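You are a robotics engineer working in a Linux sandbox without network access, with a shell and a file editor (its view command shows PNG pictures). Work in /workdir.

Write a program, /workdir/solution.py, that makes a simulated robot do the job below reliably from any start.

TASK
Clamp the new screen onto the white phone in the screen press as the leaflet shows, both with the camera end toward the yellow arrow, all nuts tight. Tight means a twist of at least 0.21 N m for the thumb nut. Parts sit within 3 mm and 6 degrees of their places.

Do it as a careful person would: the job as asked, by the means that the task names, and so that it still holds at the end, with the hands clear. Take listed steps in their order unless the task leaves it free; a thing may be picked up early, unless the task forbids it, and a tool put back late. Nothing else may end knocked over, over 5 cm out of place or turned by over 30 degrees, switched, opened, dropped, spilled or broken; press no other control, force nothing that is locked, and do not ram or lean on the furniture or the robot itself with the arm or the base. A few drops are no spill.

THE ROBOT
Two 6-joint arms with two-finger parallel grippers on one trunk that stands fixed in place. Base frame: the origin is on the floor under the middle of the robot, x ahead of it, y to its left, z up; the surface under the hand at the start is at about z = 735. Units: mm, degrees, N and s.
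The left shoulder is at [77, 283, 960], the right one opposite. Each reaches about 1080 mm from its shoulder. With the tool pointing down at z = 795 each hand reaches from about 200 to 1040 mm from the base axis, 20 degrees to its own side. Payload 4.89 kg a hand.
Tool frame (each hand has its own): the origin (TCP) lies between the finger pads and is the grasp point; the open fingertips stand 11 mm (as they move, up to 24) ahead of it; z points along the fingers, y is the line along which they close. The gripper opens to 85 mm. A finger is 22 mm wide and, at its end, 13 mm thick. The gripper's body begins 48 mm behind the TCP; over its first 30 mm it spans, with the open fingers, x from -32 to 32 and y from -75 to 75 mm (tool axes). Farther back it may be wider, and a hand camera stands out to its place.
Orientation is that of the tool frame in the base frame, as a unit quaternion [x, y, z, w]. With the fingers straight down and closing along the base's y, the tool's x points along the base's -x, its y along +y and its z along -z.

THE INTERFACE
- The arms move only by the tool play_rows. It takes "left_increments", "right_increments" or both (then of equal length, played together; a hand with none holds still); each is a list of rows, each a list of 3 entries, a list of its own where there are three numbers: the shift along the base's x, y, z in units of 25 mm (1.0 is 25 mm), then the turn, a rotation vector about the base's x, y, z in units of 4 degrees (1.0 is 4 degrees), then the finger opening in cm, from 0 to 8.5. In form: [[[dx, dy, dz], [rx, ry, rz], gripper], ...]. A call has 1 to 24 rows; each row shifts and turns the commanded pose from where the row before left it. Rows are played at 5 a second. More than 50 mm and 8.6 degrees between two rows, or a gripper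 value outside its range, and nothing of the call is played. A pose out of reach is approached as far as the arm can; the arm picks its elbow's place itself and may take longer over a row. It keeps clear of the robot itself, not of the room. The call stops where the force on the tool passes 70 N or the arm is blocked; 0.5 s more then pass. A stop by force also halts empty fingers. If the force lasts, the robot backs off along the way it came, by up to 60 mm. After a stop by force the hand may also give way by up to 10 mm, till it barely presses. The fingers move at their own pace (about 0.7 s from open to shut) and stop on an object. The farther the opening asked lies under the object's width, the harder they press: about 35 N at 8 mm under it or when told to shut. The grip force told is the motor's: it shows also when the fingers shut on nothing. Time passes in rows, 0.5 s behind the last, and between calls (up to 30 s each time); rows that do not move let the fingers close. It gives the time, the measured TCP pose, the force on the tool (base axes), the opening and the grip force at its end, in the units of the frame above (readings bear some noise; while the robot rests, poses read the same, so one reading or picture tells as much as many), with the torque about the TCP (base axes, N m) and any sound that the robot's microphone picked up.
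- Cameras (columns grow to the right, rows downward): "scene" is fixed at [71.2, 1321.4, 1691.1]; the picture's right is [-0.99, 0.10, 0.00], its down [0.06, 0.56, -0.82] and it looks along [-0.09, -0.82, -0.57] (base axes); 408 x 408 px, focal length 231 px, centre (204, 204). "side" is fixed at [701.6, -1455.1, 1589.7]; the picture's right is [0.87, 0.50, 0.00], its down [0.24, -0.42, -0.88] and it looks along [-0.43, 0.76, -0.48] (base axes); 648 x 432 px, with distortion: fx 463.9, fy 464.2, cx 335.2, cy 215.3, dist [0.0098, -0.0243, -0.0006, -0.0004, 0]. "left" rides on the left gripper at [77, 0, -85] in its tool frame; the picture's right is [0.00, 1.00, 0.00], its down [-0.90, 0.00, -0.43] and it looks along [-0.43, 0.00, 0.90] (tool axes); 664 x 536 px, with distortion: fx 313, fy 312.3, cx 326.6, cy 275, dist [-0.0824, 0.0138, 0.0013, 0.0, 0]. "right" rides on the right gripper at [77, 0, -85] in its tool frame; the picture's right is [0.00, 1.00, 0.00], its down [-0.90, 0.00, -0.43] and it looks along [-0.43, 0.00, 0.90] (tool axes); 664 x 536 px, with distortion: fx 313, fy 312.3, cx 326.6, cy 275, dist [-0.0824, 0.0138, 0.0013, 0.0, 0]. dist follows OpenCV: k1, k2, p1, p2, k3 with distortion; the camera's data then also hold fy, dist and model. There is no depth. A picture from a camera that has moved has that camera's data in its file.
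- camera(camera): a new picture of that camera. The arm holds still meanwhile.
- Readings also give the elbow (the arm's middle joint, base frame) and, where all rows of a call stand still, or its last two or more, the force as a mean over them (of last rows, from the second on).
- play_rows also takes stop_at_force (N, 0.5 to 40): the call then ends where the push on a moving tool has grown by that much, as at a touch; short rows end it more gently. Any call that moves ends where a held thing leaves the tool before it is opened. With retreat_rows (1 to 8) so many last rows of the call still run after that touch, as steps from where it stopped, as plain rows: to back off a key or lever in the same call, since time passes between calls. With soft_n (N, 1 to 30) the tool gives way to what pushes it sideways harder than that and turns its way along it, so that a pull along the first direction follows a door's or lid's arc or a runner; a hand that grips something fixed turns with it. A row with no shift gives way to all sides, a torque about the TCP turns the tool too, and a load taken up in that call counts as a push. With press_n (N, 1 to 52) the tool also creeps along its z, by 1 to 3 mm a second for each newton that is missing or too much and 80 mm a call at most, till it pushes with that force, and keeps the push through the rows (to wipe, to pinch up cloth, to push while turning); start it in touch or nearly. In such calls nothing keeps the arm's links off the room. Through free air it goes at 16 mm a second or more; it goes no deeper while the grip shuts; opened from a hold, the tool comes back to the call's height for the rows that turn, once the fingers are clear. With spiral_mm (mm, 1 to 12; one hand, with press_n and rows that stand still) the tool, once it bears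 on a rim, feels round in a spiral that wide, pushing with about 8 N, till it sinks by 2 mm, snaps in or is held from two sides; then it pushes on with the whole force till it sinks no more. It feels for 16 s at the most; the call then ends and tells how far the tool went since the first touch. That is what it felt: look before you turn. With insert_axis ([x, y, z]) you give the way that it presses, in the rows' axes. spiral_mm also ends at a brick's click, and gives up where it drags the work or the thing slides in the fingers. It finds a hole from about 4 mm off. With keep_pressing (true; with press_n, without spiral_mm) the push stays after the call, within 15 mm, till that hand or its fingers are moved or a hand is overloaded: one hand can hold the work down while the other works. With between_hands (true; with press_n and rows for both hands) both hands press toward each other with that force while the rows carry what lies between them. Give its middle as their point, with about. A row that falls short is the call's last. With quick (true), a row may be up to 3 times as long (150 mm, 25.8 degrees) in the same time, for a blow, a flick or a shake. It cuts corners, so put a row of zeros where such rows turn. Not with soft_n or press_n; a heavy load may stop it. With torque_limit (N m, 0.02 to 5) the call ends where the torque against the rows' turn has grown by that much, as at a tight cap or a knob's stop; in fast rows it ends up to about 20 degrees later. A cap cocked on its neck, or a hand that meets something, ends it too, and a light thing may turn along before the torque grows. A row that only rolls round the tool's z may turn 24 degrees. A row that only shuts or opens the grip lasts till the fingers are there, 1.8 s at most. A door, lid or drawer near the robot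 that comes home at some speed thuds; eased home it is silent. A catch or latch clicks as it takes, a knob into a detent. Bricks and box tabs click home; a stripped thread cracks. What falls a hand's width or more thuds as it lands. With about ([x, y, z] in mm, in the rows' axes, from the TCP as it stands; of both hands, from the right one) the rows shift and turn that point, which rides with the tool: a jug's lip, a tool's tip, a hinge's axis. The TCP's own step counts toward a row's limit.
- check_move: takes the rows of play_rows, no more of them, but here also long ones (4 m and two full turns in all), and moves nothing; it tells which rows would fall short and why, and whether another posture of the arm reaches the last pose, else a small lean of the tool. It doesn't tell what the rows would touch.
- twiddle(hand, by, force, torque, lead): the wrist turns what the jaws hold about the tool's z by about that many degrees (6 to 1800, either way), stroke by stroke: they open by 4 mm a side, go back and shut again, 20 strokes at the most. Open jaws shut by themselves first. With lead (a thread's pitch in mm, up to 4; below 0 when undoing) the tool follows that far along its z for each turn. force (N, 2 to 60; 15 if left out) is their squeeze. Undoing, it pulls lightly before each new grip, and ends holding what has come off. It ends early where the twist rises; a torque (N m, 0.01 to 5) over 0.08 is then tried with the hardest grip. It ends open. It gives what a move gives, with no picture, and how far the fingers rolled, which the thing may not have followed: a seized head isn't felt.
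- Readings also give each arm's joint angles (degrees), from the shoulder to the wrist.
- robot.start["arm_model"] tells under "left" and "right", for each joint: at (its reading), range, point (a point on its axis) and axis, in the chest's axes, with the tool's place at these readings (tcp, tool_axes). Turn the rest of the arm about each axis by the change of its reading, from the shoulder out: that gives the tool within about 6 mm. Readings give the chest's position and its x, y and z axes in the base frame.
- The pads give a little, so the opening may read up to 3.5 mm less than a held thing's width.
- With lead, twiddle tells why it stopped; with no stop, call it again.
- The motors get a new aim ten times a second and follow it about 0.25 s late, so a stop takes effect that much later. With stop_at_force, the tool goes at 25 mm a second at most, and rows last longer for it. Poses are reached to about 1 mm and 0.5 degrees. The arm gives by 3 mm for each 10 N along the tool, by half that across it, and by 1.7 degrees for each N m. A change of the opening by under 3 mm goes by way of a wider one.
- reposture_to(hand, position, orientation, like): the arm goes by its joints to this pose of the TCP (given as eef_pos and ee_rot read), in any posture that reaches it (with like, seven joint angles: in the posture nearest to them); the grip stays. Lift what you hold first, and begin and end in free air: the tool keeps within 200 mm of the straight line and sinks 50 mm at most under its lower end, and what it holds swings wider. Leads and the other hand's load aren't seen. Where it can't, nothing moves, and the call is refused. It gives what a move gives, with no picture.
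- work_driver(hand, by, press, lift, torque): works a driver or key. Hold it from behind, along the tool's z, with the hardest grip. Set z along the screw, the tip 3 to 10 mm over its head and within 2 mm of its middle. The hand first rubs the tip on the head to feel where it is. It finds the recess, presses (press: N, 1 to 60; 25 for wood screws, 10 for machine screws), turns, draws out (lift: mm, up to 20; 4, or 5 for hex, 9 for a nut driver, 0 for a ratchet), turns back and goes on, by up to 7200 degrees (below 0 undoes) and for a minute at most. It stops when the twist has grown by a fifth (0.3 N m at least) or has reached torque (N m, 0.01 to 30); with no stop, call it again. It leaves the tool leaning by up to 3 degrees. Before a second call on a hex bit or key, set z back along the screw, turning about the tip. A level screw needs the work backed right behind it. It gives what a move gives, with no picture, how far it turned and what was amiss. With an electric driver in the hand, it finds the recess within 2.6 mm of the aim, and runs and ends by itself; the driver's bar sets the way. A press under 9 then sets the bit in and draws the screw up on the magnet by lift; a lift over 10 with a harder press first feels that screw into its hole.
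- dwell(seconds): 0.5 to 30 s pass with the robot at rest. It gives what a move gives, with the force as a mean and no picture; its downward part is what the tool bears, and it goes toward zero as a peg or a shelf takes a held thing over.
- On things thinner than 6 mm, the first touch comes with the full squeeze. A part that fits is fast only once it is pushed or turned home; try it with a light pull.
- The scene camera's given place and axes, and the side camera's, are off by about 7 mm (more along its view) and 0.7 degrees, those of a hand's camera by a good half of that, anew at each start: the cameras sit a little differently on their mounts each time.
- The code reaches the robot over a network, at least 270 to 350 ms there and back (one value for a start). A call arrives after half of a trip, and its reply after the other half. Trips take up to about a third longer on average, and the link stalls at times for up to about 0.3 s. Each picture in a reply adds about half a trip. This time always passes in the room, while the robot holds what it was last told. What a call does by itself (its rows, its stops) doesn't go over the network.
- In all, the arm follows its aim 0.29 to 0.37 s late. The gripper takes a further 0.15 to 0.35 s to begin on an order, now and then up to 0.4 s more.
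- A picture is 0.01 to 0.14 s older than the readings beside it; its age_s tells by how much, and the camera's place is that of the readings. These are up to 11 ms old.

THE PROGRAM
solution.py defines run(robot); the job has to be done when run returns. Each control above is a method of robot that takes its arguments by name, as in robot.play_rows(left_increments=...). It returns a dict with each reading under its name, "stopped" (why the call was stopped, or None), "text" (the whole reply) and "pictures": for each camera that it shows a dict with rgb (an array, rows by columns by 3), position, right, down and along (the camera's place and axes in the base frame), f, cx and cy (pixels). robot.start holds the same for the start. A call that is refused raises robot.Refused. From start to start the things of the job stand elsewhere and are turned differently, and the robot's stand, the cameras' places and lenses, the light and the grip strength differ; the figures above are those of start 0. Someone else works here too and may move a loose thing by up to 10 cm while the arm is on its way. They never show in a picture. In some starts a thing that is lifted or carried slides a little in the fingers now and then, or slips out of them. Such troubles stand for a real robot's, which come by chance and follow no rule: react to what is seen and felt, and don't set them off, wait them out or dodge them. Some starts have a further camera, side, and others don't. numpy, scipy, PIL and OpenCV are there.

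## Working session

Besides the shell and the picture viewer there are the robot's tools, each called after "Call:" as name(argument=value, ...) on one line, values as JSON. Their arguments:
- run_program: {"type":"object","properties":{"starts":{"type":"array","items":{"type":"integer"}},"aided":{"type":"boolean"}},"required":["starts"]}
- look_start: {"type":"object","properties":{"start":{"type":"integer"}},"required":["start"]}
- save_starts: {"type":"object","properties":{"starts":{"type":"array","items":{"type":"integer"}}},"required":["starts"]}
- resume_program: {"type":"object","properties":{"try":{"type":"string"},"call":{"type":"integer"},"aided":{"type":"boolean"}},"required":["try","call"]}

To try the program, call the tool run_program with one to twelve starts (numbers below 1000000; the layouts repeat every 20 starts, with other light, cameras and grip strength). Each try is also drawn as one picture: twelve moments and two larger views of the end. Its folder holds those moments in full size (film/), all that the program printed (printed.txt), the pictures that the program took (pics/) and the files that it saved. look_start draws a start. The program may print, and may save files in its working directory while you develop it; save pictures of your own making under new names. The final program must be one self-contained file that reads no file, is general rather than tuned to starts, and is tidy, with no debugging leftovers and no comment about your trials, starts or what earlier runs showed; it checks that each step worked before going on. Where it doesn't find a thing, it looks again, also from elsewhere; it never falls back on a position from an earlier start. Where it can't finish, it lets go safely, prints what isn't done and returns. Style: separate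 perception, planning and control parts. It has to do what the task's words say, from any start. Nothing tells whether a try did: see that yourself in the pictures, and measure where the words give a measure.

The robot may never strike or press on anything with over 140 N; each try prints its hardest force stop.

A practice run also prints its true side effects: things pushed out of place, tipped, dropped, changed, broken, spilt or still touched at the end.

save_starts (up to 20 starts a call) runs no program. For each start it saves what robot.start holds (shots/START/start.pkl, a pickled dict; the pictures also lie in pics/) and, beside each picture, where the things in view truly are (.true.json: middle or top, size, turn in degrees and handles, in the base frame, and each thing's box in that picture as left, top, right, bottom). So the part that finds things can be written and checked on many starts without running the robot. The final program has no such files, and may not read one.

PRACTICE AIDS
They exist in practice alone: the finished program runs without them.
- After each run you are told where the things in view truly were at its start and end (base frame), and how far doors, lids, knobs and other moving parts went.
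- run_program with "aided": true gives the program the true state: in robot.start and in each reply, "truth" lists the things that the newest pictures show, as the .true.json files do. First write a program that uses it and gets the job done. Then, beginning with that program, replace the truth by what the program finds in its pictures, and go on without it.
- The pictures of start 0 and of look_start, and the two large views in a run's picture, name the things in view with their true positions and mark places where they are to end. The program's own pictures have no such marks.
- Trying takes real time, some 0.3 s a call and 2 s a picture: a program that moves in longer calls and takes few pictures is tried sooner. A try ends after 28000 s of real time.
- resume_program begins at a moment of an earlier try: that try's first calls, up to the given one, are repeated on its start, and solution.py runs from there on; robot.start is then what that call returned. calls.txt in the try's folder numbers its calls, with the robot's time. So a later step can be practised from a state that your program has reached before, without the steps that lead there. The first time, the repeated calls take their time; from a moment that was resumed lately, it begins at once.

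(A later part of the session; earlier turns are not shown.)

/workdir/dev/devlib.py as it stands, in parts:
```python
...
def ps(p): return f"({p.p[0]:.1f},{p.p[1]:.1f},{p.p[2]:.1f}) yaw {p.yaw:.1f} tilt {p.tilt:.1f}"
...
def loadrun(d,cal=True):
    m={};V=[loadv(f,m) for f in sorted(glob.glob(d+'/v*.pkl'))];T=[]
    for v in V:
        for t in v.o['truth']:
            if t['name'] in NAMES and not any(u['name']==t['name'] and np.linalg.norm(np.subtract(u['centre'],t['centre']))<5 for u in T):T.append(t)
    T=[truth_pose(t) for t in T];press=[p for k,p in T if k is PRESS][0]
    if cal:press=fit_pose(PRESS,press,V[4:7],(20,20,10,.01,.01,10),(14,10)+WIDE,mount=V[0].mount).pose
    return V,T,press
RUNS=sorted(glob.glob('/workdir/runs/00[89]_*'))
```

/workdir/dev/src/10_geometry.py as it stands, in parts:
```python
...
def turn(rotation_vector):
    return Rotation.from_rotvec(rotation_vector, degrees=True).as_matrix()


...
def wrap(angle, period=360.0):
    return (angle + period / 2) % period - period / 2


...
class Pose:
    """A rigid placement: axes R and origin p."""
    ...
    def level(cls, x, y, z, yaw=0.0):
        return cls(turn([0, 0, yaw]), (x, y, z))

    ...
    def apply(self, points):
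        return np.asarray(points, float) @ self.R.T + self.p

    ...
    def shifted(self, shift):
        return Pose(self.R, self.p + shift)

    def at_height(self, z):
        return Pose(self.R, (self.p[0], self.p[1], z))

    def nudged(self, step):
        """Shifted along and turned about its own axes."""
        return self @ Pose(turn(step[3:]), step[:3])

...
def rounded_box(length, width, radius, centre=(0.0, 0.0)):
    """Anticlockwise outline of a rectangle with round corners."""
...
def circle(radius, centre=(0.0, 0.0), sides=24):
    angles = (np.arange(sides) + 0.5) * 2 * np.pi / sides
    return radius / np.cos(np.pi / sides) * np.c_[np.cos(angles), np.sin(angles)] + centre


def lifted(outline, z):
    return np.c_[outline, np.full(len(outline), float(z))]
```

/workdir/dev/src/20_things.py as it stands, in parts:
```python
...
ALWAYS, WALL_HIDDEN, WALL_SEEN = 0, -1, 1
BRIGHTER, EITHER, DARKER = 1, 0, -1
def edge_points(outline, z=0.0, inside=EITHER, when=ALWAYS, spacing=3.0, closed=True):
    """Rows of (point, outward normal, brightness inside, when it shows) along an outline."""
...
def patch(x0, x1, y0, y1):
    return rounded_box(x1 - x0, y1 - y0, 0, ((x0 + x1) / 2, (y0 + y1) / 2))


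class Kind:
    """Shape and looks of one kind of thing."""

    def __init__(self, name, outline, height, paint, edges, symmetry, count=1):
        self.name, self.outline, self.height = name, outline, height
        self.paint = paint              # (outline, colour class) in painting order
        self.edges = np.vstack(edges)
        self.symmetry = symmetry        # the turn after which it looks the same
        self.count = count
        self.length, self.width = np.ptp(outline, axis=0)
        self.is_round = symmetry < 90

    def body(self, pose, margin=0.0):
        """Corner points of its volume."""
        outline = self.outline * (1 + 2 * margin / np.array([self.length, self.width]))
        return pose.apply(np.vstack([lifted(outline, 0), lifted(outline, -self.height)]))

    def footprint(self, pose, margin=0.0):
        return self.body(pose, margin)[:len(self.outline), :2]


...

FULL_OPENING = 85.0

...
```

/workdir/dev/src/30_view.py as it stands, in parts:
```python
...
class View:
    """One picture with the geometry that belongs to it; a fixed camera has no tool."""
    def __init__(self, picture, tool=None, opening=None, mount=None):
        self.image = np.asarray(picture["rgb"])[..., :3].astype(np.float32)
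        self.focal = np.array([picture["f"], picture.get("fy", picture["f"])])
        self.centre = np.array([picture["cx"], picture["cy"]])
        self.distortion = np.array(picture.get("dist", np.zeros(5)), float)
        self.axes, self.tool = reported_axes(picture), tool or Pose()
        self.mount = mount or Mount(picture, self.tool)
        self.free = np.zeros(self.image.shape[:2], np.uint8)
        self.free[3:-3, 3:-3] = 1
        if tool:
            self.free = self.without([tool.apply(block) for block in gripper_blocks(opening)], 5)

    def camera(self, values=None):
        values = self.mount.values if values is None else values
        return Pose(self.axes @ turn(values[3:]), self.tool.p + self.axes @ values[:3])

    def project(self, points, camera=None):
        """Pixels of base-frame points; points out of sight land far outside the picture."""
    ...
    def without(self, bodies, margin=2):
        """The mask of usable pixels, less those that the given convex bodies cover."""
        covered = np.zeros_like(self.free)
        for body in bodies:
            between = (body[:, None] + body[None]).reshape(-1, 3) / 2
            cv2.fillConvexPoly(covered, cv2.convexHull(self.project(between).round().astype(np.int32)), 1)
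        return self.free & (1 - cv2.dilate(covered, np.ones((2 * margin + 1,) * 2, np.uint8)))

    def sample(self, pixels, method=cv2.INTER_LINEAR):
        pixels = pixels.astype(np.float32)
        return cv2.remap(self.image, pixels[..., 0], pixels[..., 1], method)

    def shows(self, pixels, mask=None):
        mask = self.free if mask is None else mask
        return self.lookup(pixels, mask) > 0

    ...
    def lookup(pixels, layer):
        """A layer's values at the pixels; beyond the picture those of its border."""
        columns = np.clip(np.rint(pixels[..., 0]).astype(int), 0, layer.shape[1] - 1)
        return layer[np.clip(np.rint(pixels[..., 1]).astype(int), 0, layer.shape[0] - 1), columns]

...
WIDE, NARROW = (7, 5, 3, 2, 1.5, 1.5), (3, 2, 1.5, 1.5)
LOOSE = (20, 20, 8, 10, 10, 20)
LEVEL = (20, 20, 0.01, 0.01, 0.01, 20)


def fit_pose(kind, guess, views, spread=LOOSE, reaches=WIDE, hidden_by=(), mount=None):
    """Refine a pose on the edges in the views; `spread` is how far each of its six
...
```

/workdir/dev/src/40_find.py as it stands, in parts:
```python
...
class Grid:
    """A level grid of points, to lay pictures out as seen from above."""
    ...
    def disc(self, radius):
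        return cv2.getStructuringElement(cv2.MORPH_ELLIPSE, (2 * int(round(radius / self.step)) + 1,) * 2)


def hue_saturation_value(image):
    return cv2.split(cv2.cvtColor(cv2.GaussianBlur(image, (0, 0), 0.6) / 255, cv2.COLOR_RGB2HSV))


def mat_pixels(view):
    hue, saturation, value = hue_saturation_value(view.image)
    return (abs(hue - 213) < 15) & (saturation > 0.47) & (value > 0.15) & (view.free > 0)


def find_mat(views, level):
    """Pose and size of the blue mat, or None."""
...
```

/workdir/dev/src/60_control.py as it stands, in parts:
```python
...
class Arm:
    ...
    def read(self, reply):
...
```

View /workdir/dev/o.png

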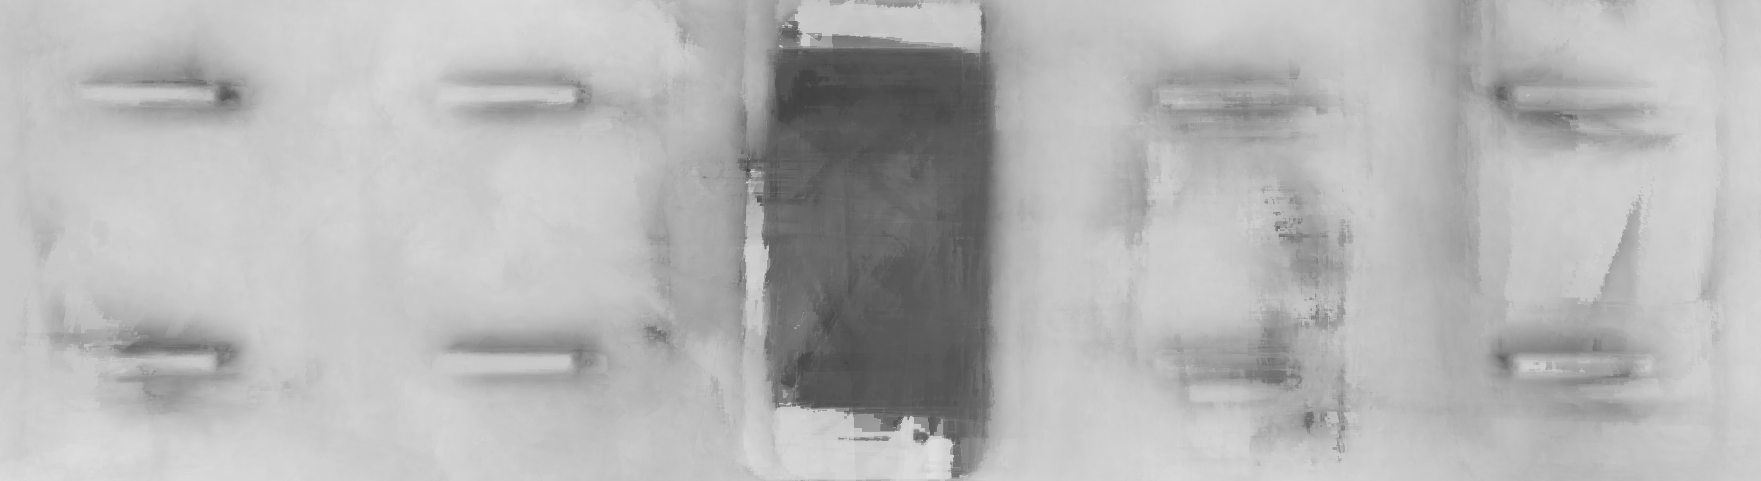

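```bash
cd /workdir/dev; cat > t9.py <<'E'
from devlib import *
ribs=[rounded_box(4,34,0,(x,y)) for x in(-33.5,33.5) for y in(-180,-90,0,90,180)]
M=Kind('mat',rounded_box(370,490,0),2,[],[edge_points(r,7,BRIGHTER) for r in ribs],180)
for d in RUNS[:12]:
    V,T,press=loadrun(d);mat,size=find_mat(V[:4],737)
    f=fit_pose(M,mat.at_height(press.p[2]-14).nudged([103,0,0,0,0,0]),V[:7],(10,10,.01,.01,.01,3),(5,4,3,2,1.5,1.5),[k.body(p) for k,p in T]);m=f.pose
    g=Grid(m,(700,600),0.5);b=[];ok=[]
    for v in V[:7]:
        px=v.project(g.points);b.append(v.lookup(px,mat_pixels(v)));ok.append(v.shows(px))
    B=np.sum(b,0)>0.6*np.maximum(np.sum(ok,0),1)
    xs=(np.where(B.mean(0)>.25)[0][[0,-1]]-g.half[0])/2;ys=(np.where(B.mean(1)>.15)[0][[0,-1]]-g.half[1])/2
    print(d[-2:],ps(m),round(f.support,2),f.agreeing,xs,ys)
E
python3 t9.py 2>&1 | grep -v Warn
```

```text
40 (605.0,-0.3,736.4) yaw -0.1 tilt 0.0 0.87 230 [-290.5   84. ] [-246.5  247.5]
41 (604.7,-99.9,736.6) yaw 0.0 tilt 0.0 0.91 525 [-290.   84.] [-246.5  247.5]
42 (504.7,0.0,736.6) yaw 0.1 tilt 0.0 0.93 552 [-291.    84.5] [-247.5  247.5]
43 (555.3,-0.9,736.9) yaw -0.2 tilt 0.0 0.87 561 [-291.    84.5] [-247.5  247.5]
44 (554.7,-50.6,737.1) yaw -0.3 tilt 0.0 0.94 741 [-290.5   85. ] [-247.   247.5]
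45 (554.7,-49.4,736.2) yaw 0.0 tilt 0.0 0.9 420 [-290.5   85. ] [-247.5  247. ]
46 (504.4,-99.9,735.6) yaw -0.0 tilt 0.0 0.94 715 [-289.    82.5] [-246.  246.]
47 (555.0,0.7,736.4) yaw -0.1 tilt 0.0 0.92 133 [-291.   84.] [-248.   246.5]
48 (504.5,0.4,736.9) yaw 0.0 tilt 0.0 0.88 127 [-290.   84.] [-246.5  247.5]
49 (554.4,50.1,736.4) yaw 0.1 tilt 0.0 0.84 116 [-290.5   84.5] [-247.5  247. ]
50 (604.8,-0.5,736.9) yaw -0.1 tilt 0.0 0.86 715 [-289.5   82.5] [-246.   245.5]
52 (604.1,-0.0,736.6) yaw -0.2 tilt 0.0 0.89 513 [-291.    84.5] [-247.5  248. ]
```

```bash
cd /workdir/dev; python3 - <<'E'
s=open('src/20_things.py').read()
a=s.index('class Kind:');b=s.index('FULL_OPENING')
s=s[:a]+'''def within(outline, points):
    """How deep each point lies inside a convex anticlockwise outline; below 0 is outside."""
    sides = np.roll(outline, -1, axis=0) - outline
    inward = sides[:, ::-1] * [-1, 1] / np.linalg.norm(sides, axis=1, keepdims=True)
    return ((points[..., None, :2] - outline) * inward).sum(-1).min(-1)


def colour_patches(paint):
    """Sample points for each painted area, and last a ring where the rim's colour has to end."""
    outline, rim = paint[0]
    half = outline.max(0) + 8
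    step = np.sqrt(half.prod()) / 24
    points = np.array(list(itertools.product(*[np.arange(-h, h, step) for h in half])))
    depths = [within(area, points) for area, _ in paint]
    areas = [(np.all([depths[k] > 1.5] + [depth < -1.5 for depth in depths[k + 1:]], axis=0), colour, True)
             for k, (_, colour) in enumerate(paint) if colour]
    areas.append(((depths[0] < -3.5) & (depths[0] > -7), rim, False))
    shuffle = np.random.default_rng(0).permutation
    return [(shuffle(points[area])[:60], colour, wanted) for area, colour, wanted in areas]


class Kind:
    """Shape and looks of one kind of thing."""

    def __init__(self, name, height, paint, edges, symmetry, count=1):
        self.name, self.height = name, height
        self.outline = paint[0][0]      # paint lists (outline, colour) in painting order
        self.patches = colour_patches(paint)
        self.edges = np.vstack(edges)
        self.symmetry = symmetry        # the turn after which it looks the same
        self.count = count
        self.length, self.width = np.ptp(self.outline, axis=0)
        self.is_round = symmetry < 90

    def body(self, pose, margin=0.0):
        """Corner points of its volume."""
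        outline = self.outline * (1 + 2 * margin / np.array([self.length, self.width]))
        return pose.apply(np.vstack([lifted(outline, 0), lifted(outline, -self.height)]))

    def footprint(self, pose, margin=0.0):
        return self.body(pose, margin)[:len(self.outline), :2]


STUDS = [(36, 46), (-36, -46), (36, -46), (-36, 46)]
STUD_HEIGHT = 61.0
GUIDE_HEIGHT = 23.0
THREAD_PITCH = 1.25
RIBS = [rounded_box(4, 34, 0, (x, y)) for x in (69.5, 136.5) for y in (-180, -90, 0, 90, 180)]
RIB_HEIGHT = 7.0
SCREEN_MARKS = np.array([(52, 14.3), (52, 14.3), (52, -4), (52, 0), (52, 4)])

_slab = rounded_box(124, 58, 8)
_board, _battery = patch(38.7, 55.2, -23, 23), patch(-38, 29.4, -5, 20.3)
_glass = patch(-44.7, 44.7, -24.8, 24.8)
_bar = rounded_box(113.4, 19.8, 4)
_bar_holes = [circle(4.5, (x, 0), 16) for x in (46, -46)]
_nut, _ring, _bore = circle(13.15, sides=10) @ turn([0, 0, 18])[:2, :2].T, circle(9.5), circle(4.5, sides=20)
_base, _mat = rounded_box(169.4, 129.4, 8), rounded_box(374, 494, 0)
_arrow = np.array([[68.85, -11.35], [83.3, 0], [68.85, 11.35]])
_guides = [np.array([[66.6, 19], [66.6, 33.6], [52.5, 33.6]])[::sx * sy] * (sx, sy)
           for sx in (1, -1) for sy in (1, -1)]

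BED = Kind("red bed", 5, [(_slab, "red")], [edge_points(_slab)], 180)
PHONE = Kind("phone", 6, [(_slab, "pale"), (_board, "green"), (_battery, "grey")],
             [edge_points(_slab, 0, BRIGHTER), edge_points(_battery, 0, DARKER),
              edge_points(_board, 0, DARKER)], 360)
SCREEN = Kind("screen", 2, [(_slab, "pale"), (_glass, "glass")],
              [edge_points(_slab), edge_points(_glass, 0, DARKER)], 360)
PAD = Kind("yellow pad", 5, [(_slab, "yellow")], [edge_points(_slab)], 180)
PLATE = Kind("pressure plate", 10, [(_slab, "pale"), (_glass, "pale"), (_battery, "pale")], [edge_points(_slab)], 180)
BAR = Kind("cross bar", 8, [(_bar, "orange")] + [(hole, None) for hole in _bar_holes],
           [edge_points(_bar)] + [edge_points(hole) for hole in _bar_holes], 180, 2)
BUFFER = Kind("buffer", 12, [(_ring, "dark"), (circle(3.5), None)],
              [edge_points(_ring, 0, EITHER, WALL_HIDDEN), edge_points(_ring, 0, BRIGHTER, WALL_SEEN),
               edge_points(_ring, -12, EITHER, WALL_SEEN), edge_points(_bore, 0, DARKER)], 15, 4)
NUT = Kind("thumb nut", 14, [(_nut, "yellow"), (_bore, None)],
           [edge_points(_nut, spacing=2), edge_points(_bore, 0, DARKER)], 36, 4)
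PRESS = Kind("press", 14, [(_base, "grey"), (rounded_box(136, 72, 8), None), (_arrow, "yellow")],
             [edge_points(_base, 0, EITHER, WALL_HIDDEN, 4), edge_points(_arrow, 0, BRIGHTER)]
             + [edge_points(guide, GUIDE_HEIGHT, BRIGHTER, closed=False) for guide in _guides]
             + [edge_points(circle(3.07, stud, 14), STUD_HEIGHT, BRIGHTER, WALL_HIDDEN) for stud in STUDS], 360)
MAT = Kind("mat", 2, [(_mat, None)],
           [edge_points(_mat, spacing=12)] + [edge_points(rib, RIB_HEIGHT, BRIGHTER) for rib in RIBS], 360)
LAYERS = [BED, PHONE, SCREEN, PAD, PLATE]
PARTS = LAYERS + [BAR, BUFFER, NUT]


class Thing:
    """One thing of a kind at a pose; `quality` tells how well the pictures bear that out."""

    def __init__(self, kind, pose, quality=1.0):
        self.kind, self.pose, self.quality = kind, pose, quality

    def body(self, margin=0.0):
        return self.kind.body(self.pose, margin)

    def footprint(self, margin=0.0):
        return self.kind.footprint(self.pose, margin)

    def top_at(self, points):
        """The height of its top face's plane over the given places."""
        normal = self.pose.R[:, 2]
        return self.pose.p[2] - (points[..., :2] - self.pose.p[:2]) @ normal[:2] / normal[2]

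    def overlap(self, other, margin=0.0):
        """Area and middle of the part of the table that both of them stand over."""
        area, corners = cv2.intersectConvexConvex(self.footprint(margin).astype(np.float32),
                                                  other.footprint().astype(np.float32))
        return area, corners.reshape(-1, 2).mean(0) if area > 0 else None


'''+s[b:]
open('src/20_things.py','w').write(s)

s=open('src/40_find.py').read()
a=s.index('def hue_saturation_value')
s=s[:a]+'''MAT_COLOUR = np.array([84.0, 140.0, 194.0])
COLOURS = {  # ranges of hue, saturation and value, once the light is evened out on the mat
    "blue": (195, 232, 0.3, 1, 0.12, 9), "red": (-14, 12, 0.35, 1, 0.45, 9),
    "orange": (10, 32, 0.5, 1, 0.5, 9), "yellow": (37, 85, 0.2, 1, 0.5, 9),
    "green": (90, 170, 0.15, 1, 0.3, 9), "pale": (-60, 300, 0, 0.27, 0.6, 9),
    "grey": (-60, 300, 0, 0.3, 0.2, 0.62), "dark": (-60, 300, 0, 0.45, 0, 0.38),
    "glass": (-60, 300, 0, 0.4, 0, 0.8)}


def hue_saturation_value(image):
    smooth = cv2.GaussianBlur(image.astype(np.float32), (0, 0), 0.6)
    hue, saturation, value = cv2.split(cv2.cvtColor(smooth / 255, cv2.COLOR_RGB2HSV))
    return (hue + 60) % 360 - 60, saturation, value


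def mat_pixels(view):
    hue, saturation, value = hue_saturation_value(view.image)
    return (abs(hue - 213) < 15) & (saturation > 0.47) & (value > 0.15) & (view.free > 0)


def colour_mask(view, colour):
    """The pixels of a view that have the named colour."""
    if not view.colours:
        mat = mat_pixels(view)
        gain = MAT_COLOUR / np.median(view.image[mat], axis=0) if mat.sum() > 2000 else 1.0
        channels = hue_saturation_value(view.image * gain)
        for name, limits in COLOURS.items():
            view.colours[name] = np.all([(channel >= low) & (channel <= high) for channel, low, high
                                         in zip(channels, limits[::2], limits[1::2])], axis=0)
    return view.colours[colour]


def find_mat(views, level):
    """The rough pose of the blue mat, or None."""
    grid = Grid(Pose(p=(600, 0, level)), (1200, 2000), 4.0)
    blue = np.any([view.lookup(view.project(grid.points), mat_pixels(view)) for view in views], axis=0)
    blue = cv2.morphologyEx(blue.astype(np.uint8), cv2.MORPH_OPEN, grid.disc(4))
    blue = cv2.morphologyEx(blue, cv2.MORPH_CLOSE, grid.disc(30))
    _, labels, stats, _ = cv2.connectedComponentsWithStats(blue)
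    areas = stats[1:, cv2.CC_STAT_AREA] * grid.step ** 2
    if not len(areas) or areas.max() < 150 ** 2:
        return None
    centre, size, yaw = cv2.minAreaRect(grid.points[labels == areas.argmax() + 1][:, :2].astype(np.float32))
    return Pose.level(*centre, level, wrap(yaw + 90 * (size[0] > size[1]), 180))


def fit_mat(guess, views, hidden_by):
    """The mat's exact pose, turned so that the model's ribs lie on the real ones."""
    fits = [fit_pose(MAT, guess.nudged([0, 0, 0, 0, 0, yaw]), views, LEVEL, (5, 4) + NARROW, hidden_by)
            for yaw in (0, 180)]
    return max(fits, key=lambda fit: fit.support).pose


class TopView:
    """What several views show on one level plane, as the share of each colour in each cell."""

    def __init__(self, views, frame, size):
        self.views, self.grid, self.maps = views, Grid(frame, size, 2.0), {}
        self.pixels = [view.project(self.grid.points) for view in views]
        self.weights = []
        for view, pixels in zip(views, self.pixels):
            ray = view.camera().p - self.grid.points
            steep = ray[..., 2] / np.linalg.norm(ray, axis=-1)
            self.weights.append(view.shows(pixels) * steep ** 6)
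        self.total = np.sum(self.weights, axis=0)

    def share(self, colour):
        if colour not in self.maps:
            votes = sum(weight * view.lookup(pixels, colour_mask(view, colour))
                        for view, pixels, weight in zip(self.views, self.pixels, self.weights))
            share = np.where(self.total > 0, votes / (self.total + 1e-9), 0.3).astype(np.float32)
            self.maps[colour] = cv2.GaussianBlur(share, (0, 0), 0.7)
        return self.maps[colour]

    def proposals(self, kind):
        """Poses at which the colours look like this kind of thing, best first."""
        grid, stride = self.grid, 1 if kind.width < 40 else 2
        painted = np.max([self.share(colour) for _, colour, wanted in kind.patches if wanted], axis=0)
        reach = max(1, int(kind.width / grid.step / 1.5)) | 1
        seeds = np.argwhere(cv2.blur(painted, (reach, reach))[::stride, ::stride] > 0.45)[:, ::-1] * stride
        yaws = [0] if kind.is_round else np.arange(0, kind.symmetry, 5)
        scores = np.ones((len(yaws), len(seeds)), np.float32)
        for row, yaw in zip(scores, yaws):
            for points, colour, wanted in kind.patches[::-1]:
                alive = row > 0.4
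                offsets = points[:40] @ turn([0, 0, yaw])[:2, :2].T / grid.step
                share = View.lookup(seeds[alive, None] + offsets, self.share(colour)).mean(1)
                row[alive] *= (share if wanted else 1 - share) ** (1.5 / len(kind.patches))
        poses = []
        while scores.size and scores.max() > 0.45 and len(poses) < 2 * kind.count + 1:
            best, seed = np.unravel_index(scores.argmax(), scores.shape)
            place = grid.points[seeds[seed, 1], seeds[seed, 0]]
            poses.append(Pose.level(*place, grid.frame.yaw + yaws[best]))
            apart = (seeds - seeds[seed]) * grid.step @ turn([0, 0, yaws[best]])[:2, :2]
            scores[:, (abs(apart) < (0.7 * kind.length, 0.7 * kind.width)).all(1)] = 0
        return poses


def colour_score(kind, pose, views, hidden_by=()):
    """The share of sample points with the right colour, in the patch where it is lowest."""
    masks, shares = [view.without(hidden_by) for view in views], []
    for points, colour, wanted in kind.patches:
        right = []
        for view, mask in zip(views, masks):
            pixels = view.project(pose.apply(lifted(points, 0)))
            right.extend(view.lookup(pixels[view.shows(pixels, mask)], colour_mask(view, colour)) == wanted)
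        if len(right) > 0.2 * len(points):
            shares.append(np.mean(right) if wanted else min(1.0, np.mean(right) + 0.3))
    return min(shares, default=0.0)


def share_in_sight(thing, view, mask=None):
    return view.shows(view.project(thing.body()[:len(thing.kind.outline)]), mask).mean()


def screen_marks(pose, views):
    """How much darker than the frame the end is where the screen's lens and slot should be."""
    contrast = []
    for view in views:
        marks, frame = (view.project(pose.apply(lifted(SCREEN_MARKS + (dx, 0), 0))) for dx in (0, 5.5))
        if view.shows(marks).all() and view.shows(frame).all():
            dark, light = (view.sample(pixels[None])[0].mean() for pixels in (marks, frame))
            contrast.append(1 - dark / max(light, 1))
    return np.mean(contrast) if contrast else None


def confirm(kind, guess, views, spread=None, hidden_by=(), reaches=WIDE):
    """The thing fitted from a guess, with a quality from its edges and its colours."""
    views = [view for view in views if share_in_sight(Thing(kind, guess), view) > 0.3]
    if not views:
        return Thing(kind, guess, 0.0)
    if spread is None:
        spread = UPRIGHT if kind is PRESS else LOOSE if len(views) > 1 or kind in LAYERS else NEARLY_LEVEL
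    fit = fit_pose(kind, guess, views, spread, reaches, hidden_by)
    return Thing(kind, fit.pose, fit.support * min(1.0, colour_score(kind, fit.pose, views, hidden_by) / 0.7))
'''
open('src/40_find.py','w').write(s)
s=open('src/30_view.py').read()
s=s.replace("LEVEL = (20, 20, 0.01, 0.01, 0.01, 20)","LEVEL = (20, 20, 0.01, 0.01, 0.01, 20)\nUPRIGHT = (20, 20, 10, 0.01, 0.01, 20)\nNEARLY_LEVEL = (20, 20, 0.2, 1, 1, 20)")
s=s.replace("        self.free = np.zeros(self.image.shape[:2], np.uint8)\n","        self.colours = {}\n        self.free = np.zeros(self.image.shape[:2], np.uint8)\n")
s=s.replace('''        covered = np.zeros_like(self.free)
''','''        if not len(bodies):
            return self.free
        covered = np.zeros_like(self.free)
''')
open('src/30_view.py','w').write(s)
E
cat > t10.py <<'E'
from devlib import *
for k in PARTS+[PRESS]:print(k.name,[len(p[0]) for p in k.patches],end='; ')
print()
for d in RUNS[int(sys.argv[1]):int(sys.argv[2])]:
    V,T,press=loadrun(d);mat=find_mat(V[:4],press.p[2]-14);t0=time.time()
    tv=TopView(V[:7],mat.shifted([0,0,10]),(500,620));print(d[-2:]);t1=time.time()
    for kind in [PRESS]+PARTS:
        t=time.time();P=tv.proposals(kind);t=time.time()-t;out=[]
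        for p in P:
            th=confirm(kind,p.at_height(mat.p[2]+(kind.height if kind.height>10 else 9)),V[:7])
            e=min([(np.linalg.norm((th.pose.p-q.p)[:2]),th.pose.p[2]-q.p[2],wrap(th.pose.yaw-q.yaw,180 if kind is SCREEN else kind.symmetry)) for k,q in T if k is kind],default=(999,0,0))
            out.append(f'{th.quality:.2f}[{e[0]:.0f},{e[1]:.0f},{e[2]:.0f}|{th.pose.tilt:.0f}]' if e[0]<10 else f'{th.quality:.2f}X')
        print('  ',kind.name[-6:],f'{t:.1f}s',*out,end=';')
    print('  t',round(t1-t0,1),round(time.time()-t1,1))
E
python3 t10.py 0 5
```

```text
red bed [60, 60]; phone [60, 60, 60, 60]; screen [60, 60, 60]; yellow pad [60, 60]; pressure plate [60, 60, 60, 60]; cross bar [60, 60]; buffer [60, 60]; thumb nut [60, 60]; press [60, 8, 60]; 
40
   press 2.6s 0.96[1,-1,0|0] 0.07X 0.05X;   ed bed 0.2s 0.86[1,-3,-1|9];   phone 4.0s 1.00[0,-0,-0|1];   screen 4.8s 0.75[0,-1,-0|0] 0.46X 0.10X;   ow pad 0.1s 0.99[0,-0,-0|1];    plate 0.6s 0.99[0,-1,-0|0] 0.54X 0.35X;   ss bar 1.3s 0.98[1,-1,0|0] 0.92[0,-1,-1|1] 0.16X 0.30X 0.31X;   buffer 0.1s 0.95[1,-1,3|1] 0.95[0,-1,5|0] 0.93[1,-1,3|1] 0.15X 0.13X 0.24X 0.22X 0.16X 0.20X;   mb nut 0.0s 0.99[0,-2,-7|1] 0.98[1,-1,-1|2] 1.00[0,-1,0|0] 0.99[0,-1,-0|1] 0.21X 0.21X 0.39X 0.18X 0.16X;  t 0.3 19.2
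41
   press 1.8s 0.96[1,-1,0|0] 0.08X 0.07X;   ed bed 0.1s 0.96[1,1,1|8];   phone 3.3s 0.97[0,0,0|1];   screen 4.0s 0.59[0,-0,-0|1] 0.57X 0.24X;   ow pad 0.1s 0.96[0,-1,-0|11];    plate 0.5s 1.00[1,-2,1|13] 0.48X 0.52X;   ss bar 1.2s 0.95[0,-1,-0|2] 0.94[0,-1,0|2] 0.36X 0.35X 0.10X;   buffer 0.1s 0.90[0,-0,3|1] 0.92[0,-0,-3|1] 0.88[0,-1,-6|1] 0.90[0,-0,7|1] 0.24X 0.10X 0.27X 0.27X 0.28X;   mb nut 0.0s 0.92[0,-1,0|1] 0.88[0,-2,5|2] 0.82[1,-2,1|10] 0.90[0,-1,1|1] 0.23X 0.22X 0.35X 0.21X 0.12X;  t 0.2 16.5
42
   press 1.4s 0.96[0,-0,-0|0] 0.07X 0.04X;   ed bed 0.1s 0.99[0,-1,0|1];   phone 2.7s 1.00[1,-0,-0|1];   screen 3.6s 0.90[0,-1,-0|0] 0.58X 0.14X;   ow pad 0.1s 0.99[1,-0,1|1];    plate 0.4s 0.84[1,-6,-0|2] 0.41X 0.33X;   ss bar 0.7s 0.99[0,-1,-0|0] 0.30X 0.28X 0.16X 0.18X;   buffer 0.1s 0.85[1,-0,6|0] 0.94[1,-1,-6|0] 0.95[0,-1,0|0] 0.97[0,-1,-3|0] 0.27X 0.22X 0.14X 0.21X 0.44X;   mb nut 0.0s 0.97[1,-1,1|0] 0.97[1,-1,1|2] 0.95[1,-1,1|1] 0.97[0,-1,-0|1] 0.21X 0.25X 0.22X 0.20X 0.11X;  t 0.1 14.2
43
   press 1.5s 0.92[1,-0,-0|0] 0.10X 0.06X;   ed bed 0.1s 0.92[1,-1,0|4];   phone 2.9s 0.93[1,1,0|7];   screen 3.5s 0.92[1,-0,-0|0] 0.51X 0.55X;   ow pad 0.1s 0.97[1,1,-0|0];    plate 0.3s 0.94[1,-0,-0|6] 0.38X;   ss bar 1.0s 0.80[1,-1,-0|0] 0.99[1,0,-0|0] 0.45X 0.12X 0.14X;   buffer 0.1s 0.93[1,-1,6|0] 0.87[0,0,6|0] 0.90[1,-0,-1|0] 0.89[1,-0,0|1] 0.20X 0.18X 0.23X 0.25X 0.22X;   mb nut 0.0s 0.93[0,-0,1|2] 0.96[0,-0,-0|1] 0.94[0,-0,-1|1] 0.84[0,-1,1|3] 0.20X 0.20X 0.30X 0.18X 0.17X;  t 0.1 14.3
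44
   press 1.3s 0.91[0,-0,-1|0] 0.05X 0.10X;   ed bed 0.1s 0.97[1,-1,-0|0];   phone 2.7s 0.94[1,0,-0|0];   screen 3.3s 0.93[1,-0,0|0] 0.47X 0.29X;   ow pad 0.1s 0.98[1,0,-0|10];    plate 0.3s 0.93[1,-1,0|0];   ss bar 0.3s 0.83[1,1,-0|7] 0.31X 0.22X 0.31X 0.30X;   buffer 0.1s 0.90[1,0,3|0] 0.96[1,-0,-2|0] 0.89[1,-0,-6|1] 0.95[2,-0,-1|1] 0.29X 0.18X 0.13X 0.20X 0.39X;   mb nut 0.0s 0.97[1,-1,-1|0] 0.98[0,-1,-0|0] 0.88[1,-0,0|2] 0.90[2,0,2|9] 0.20X 0.35X 0.28X 0.36X;  t 0.1 12.6
```

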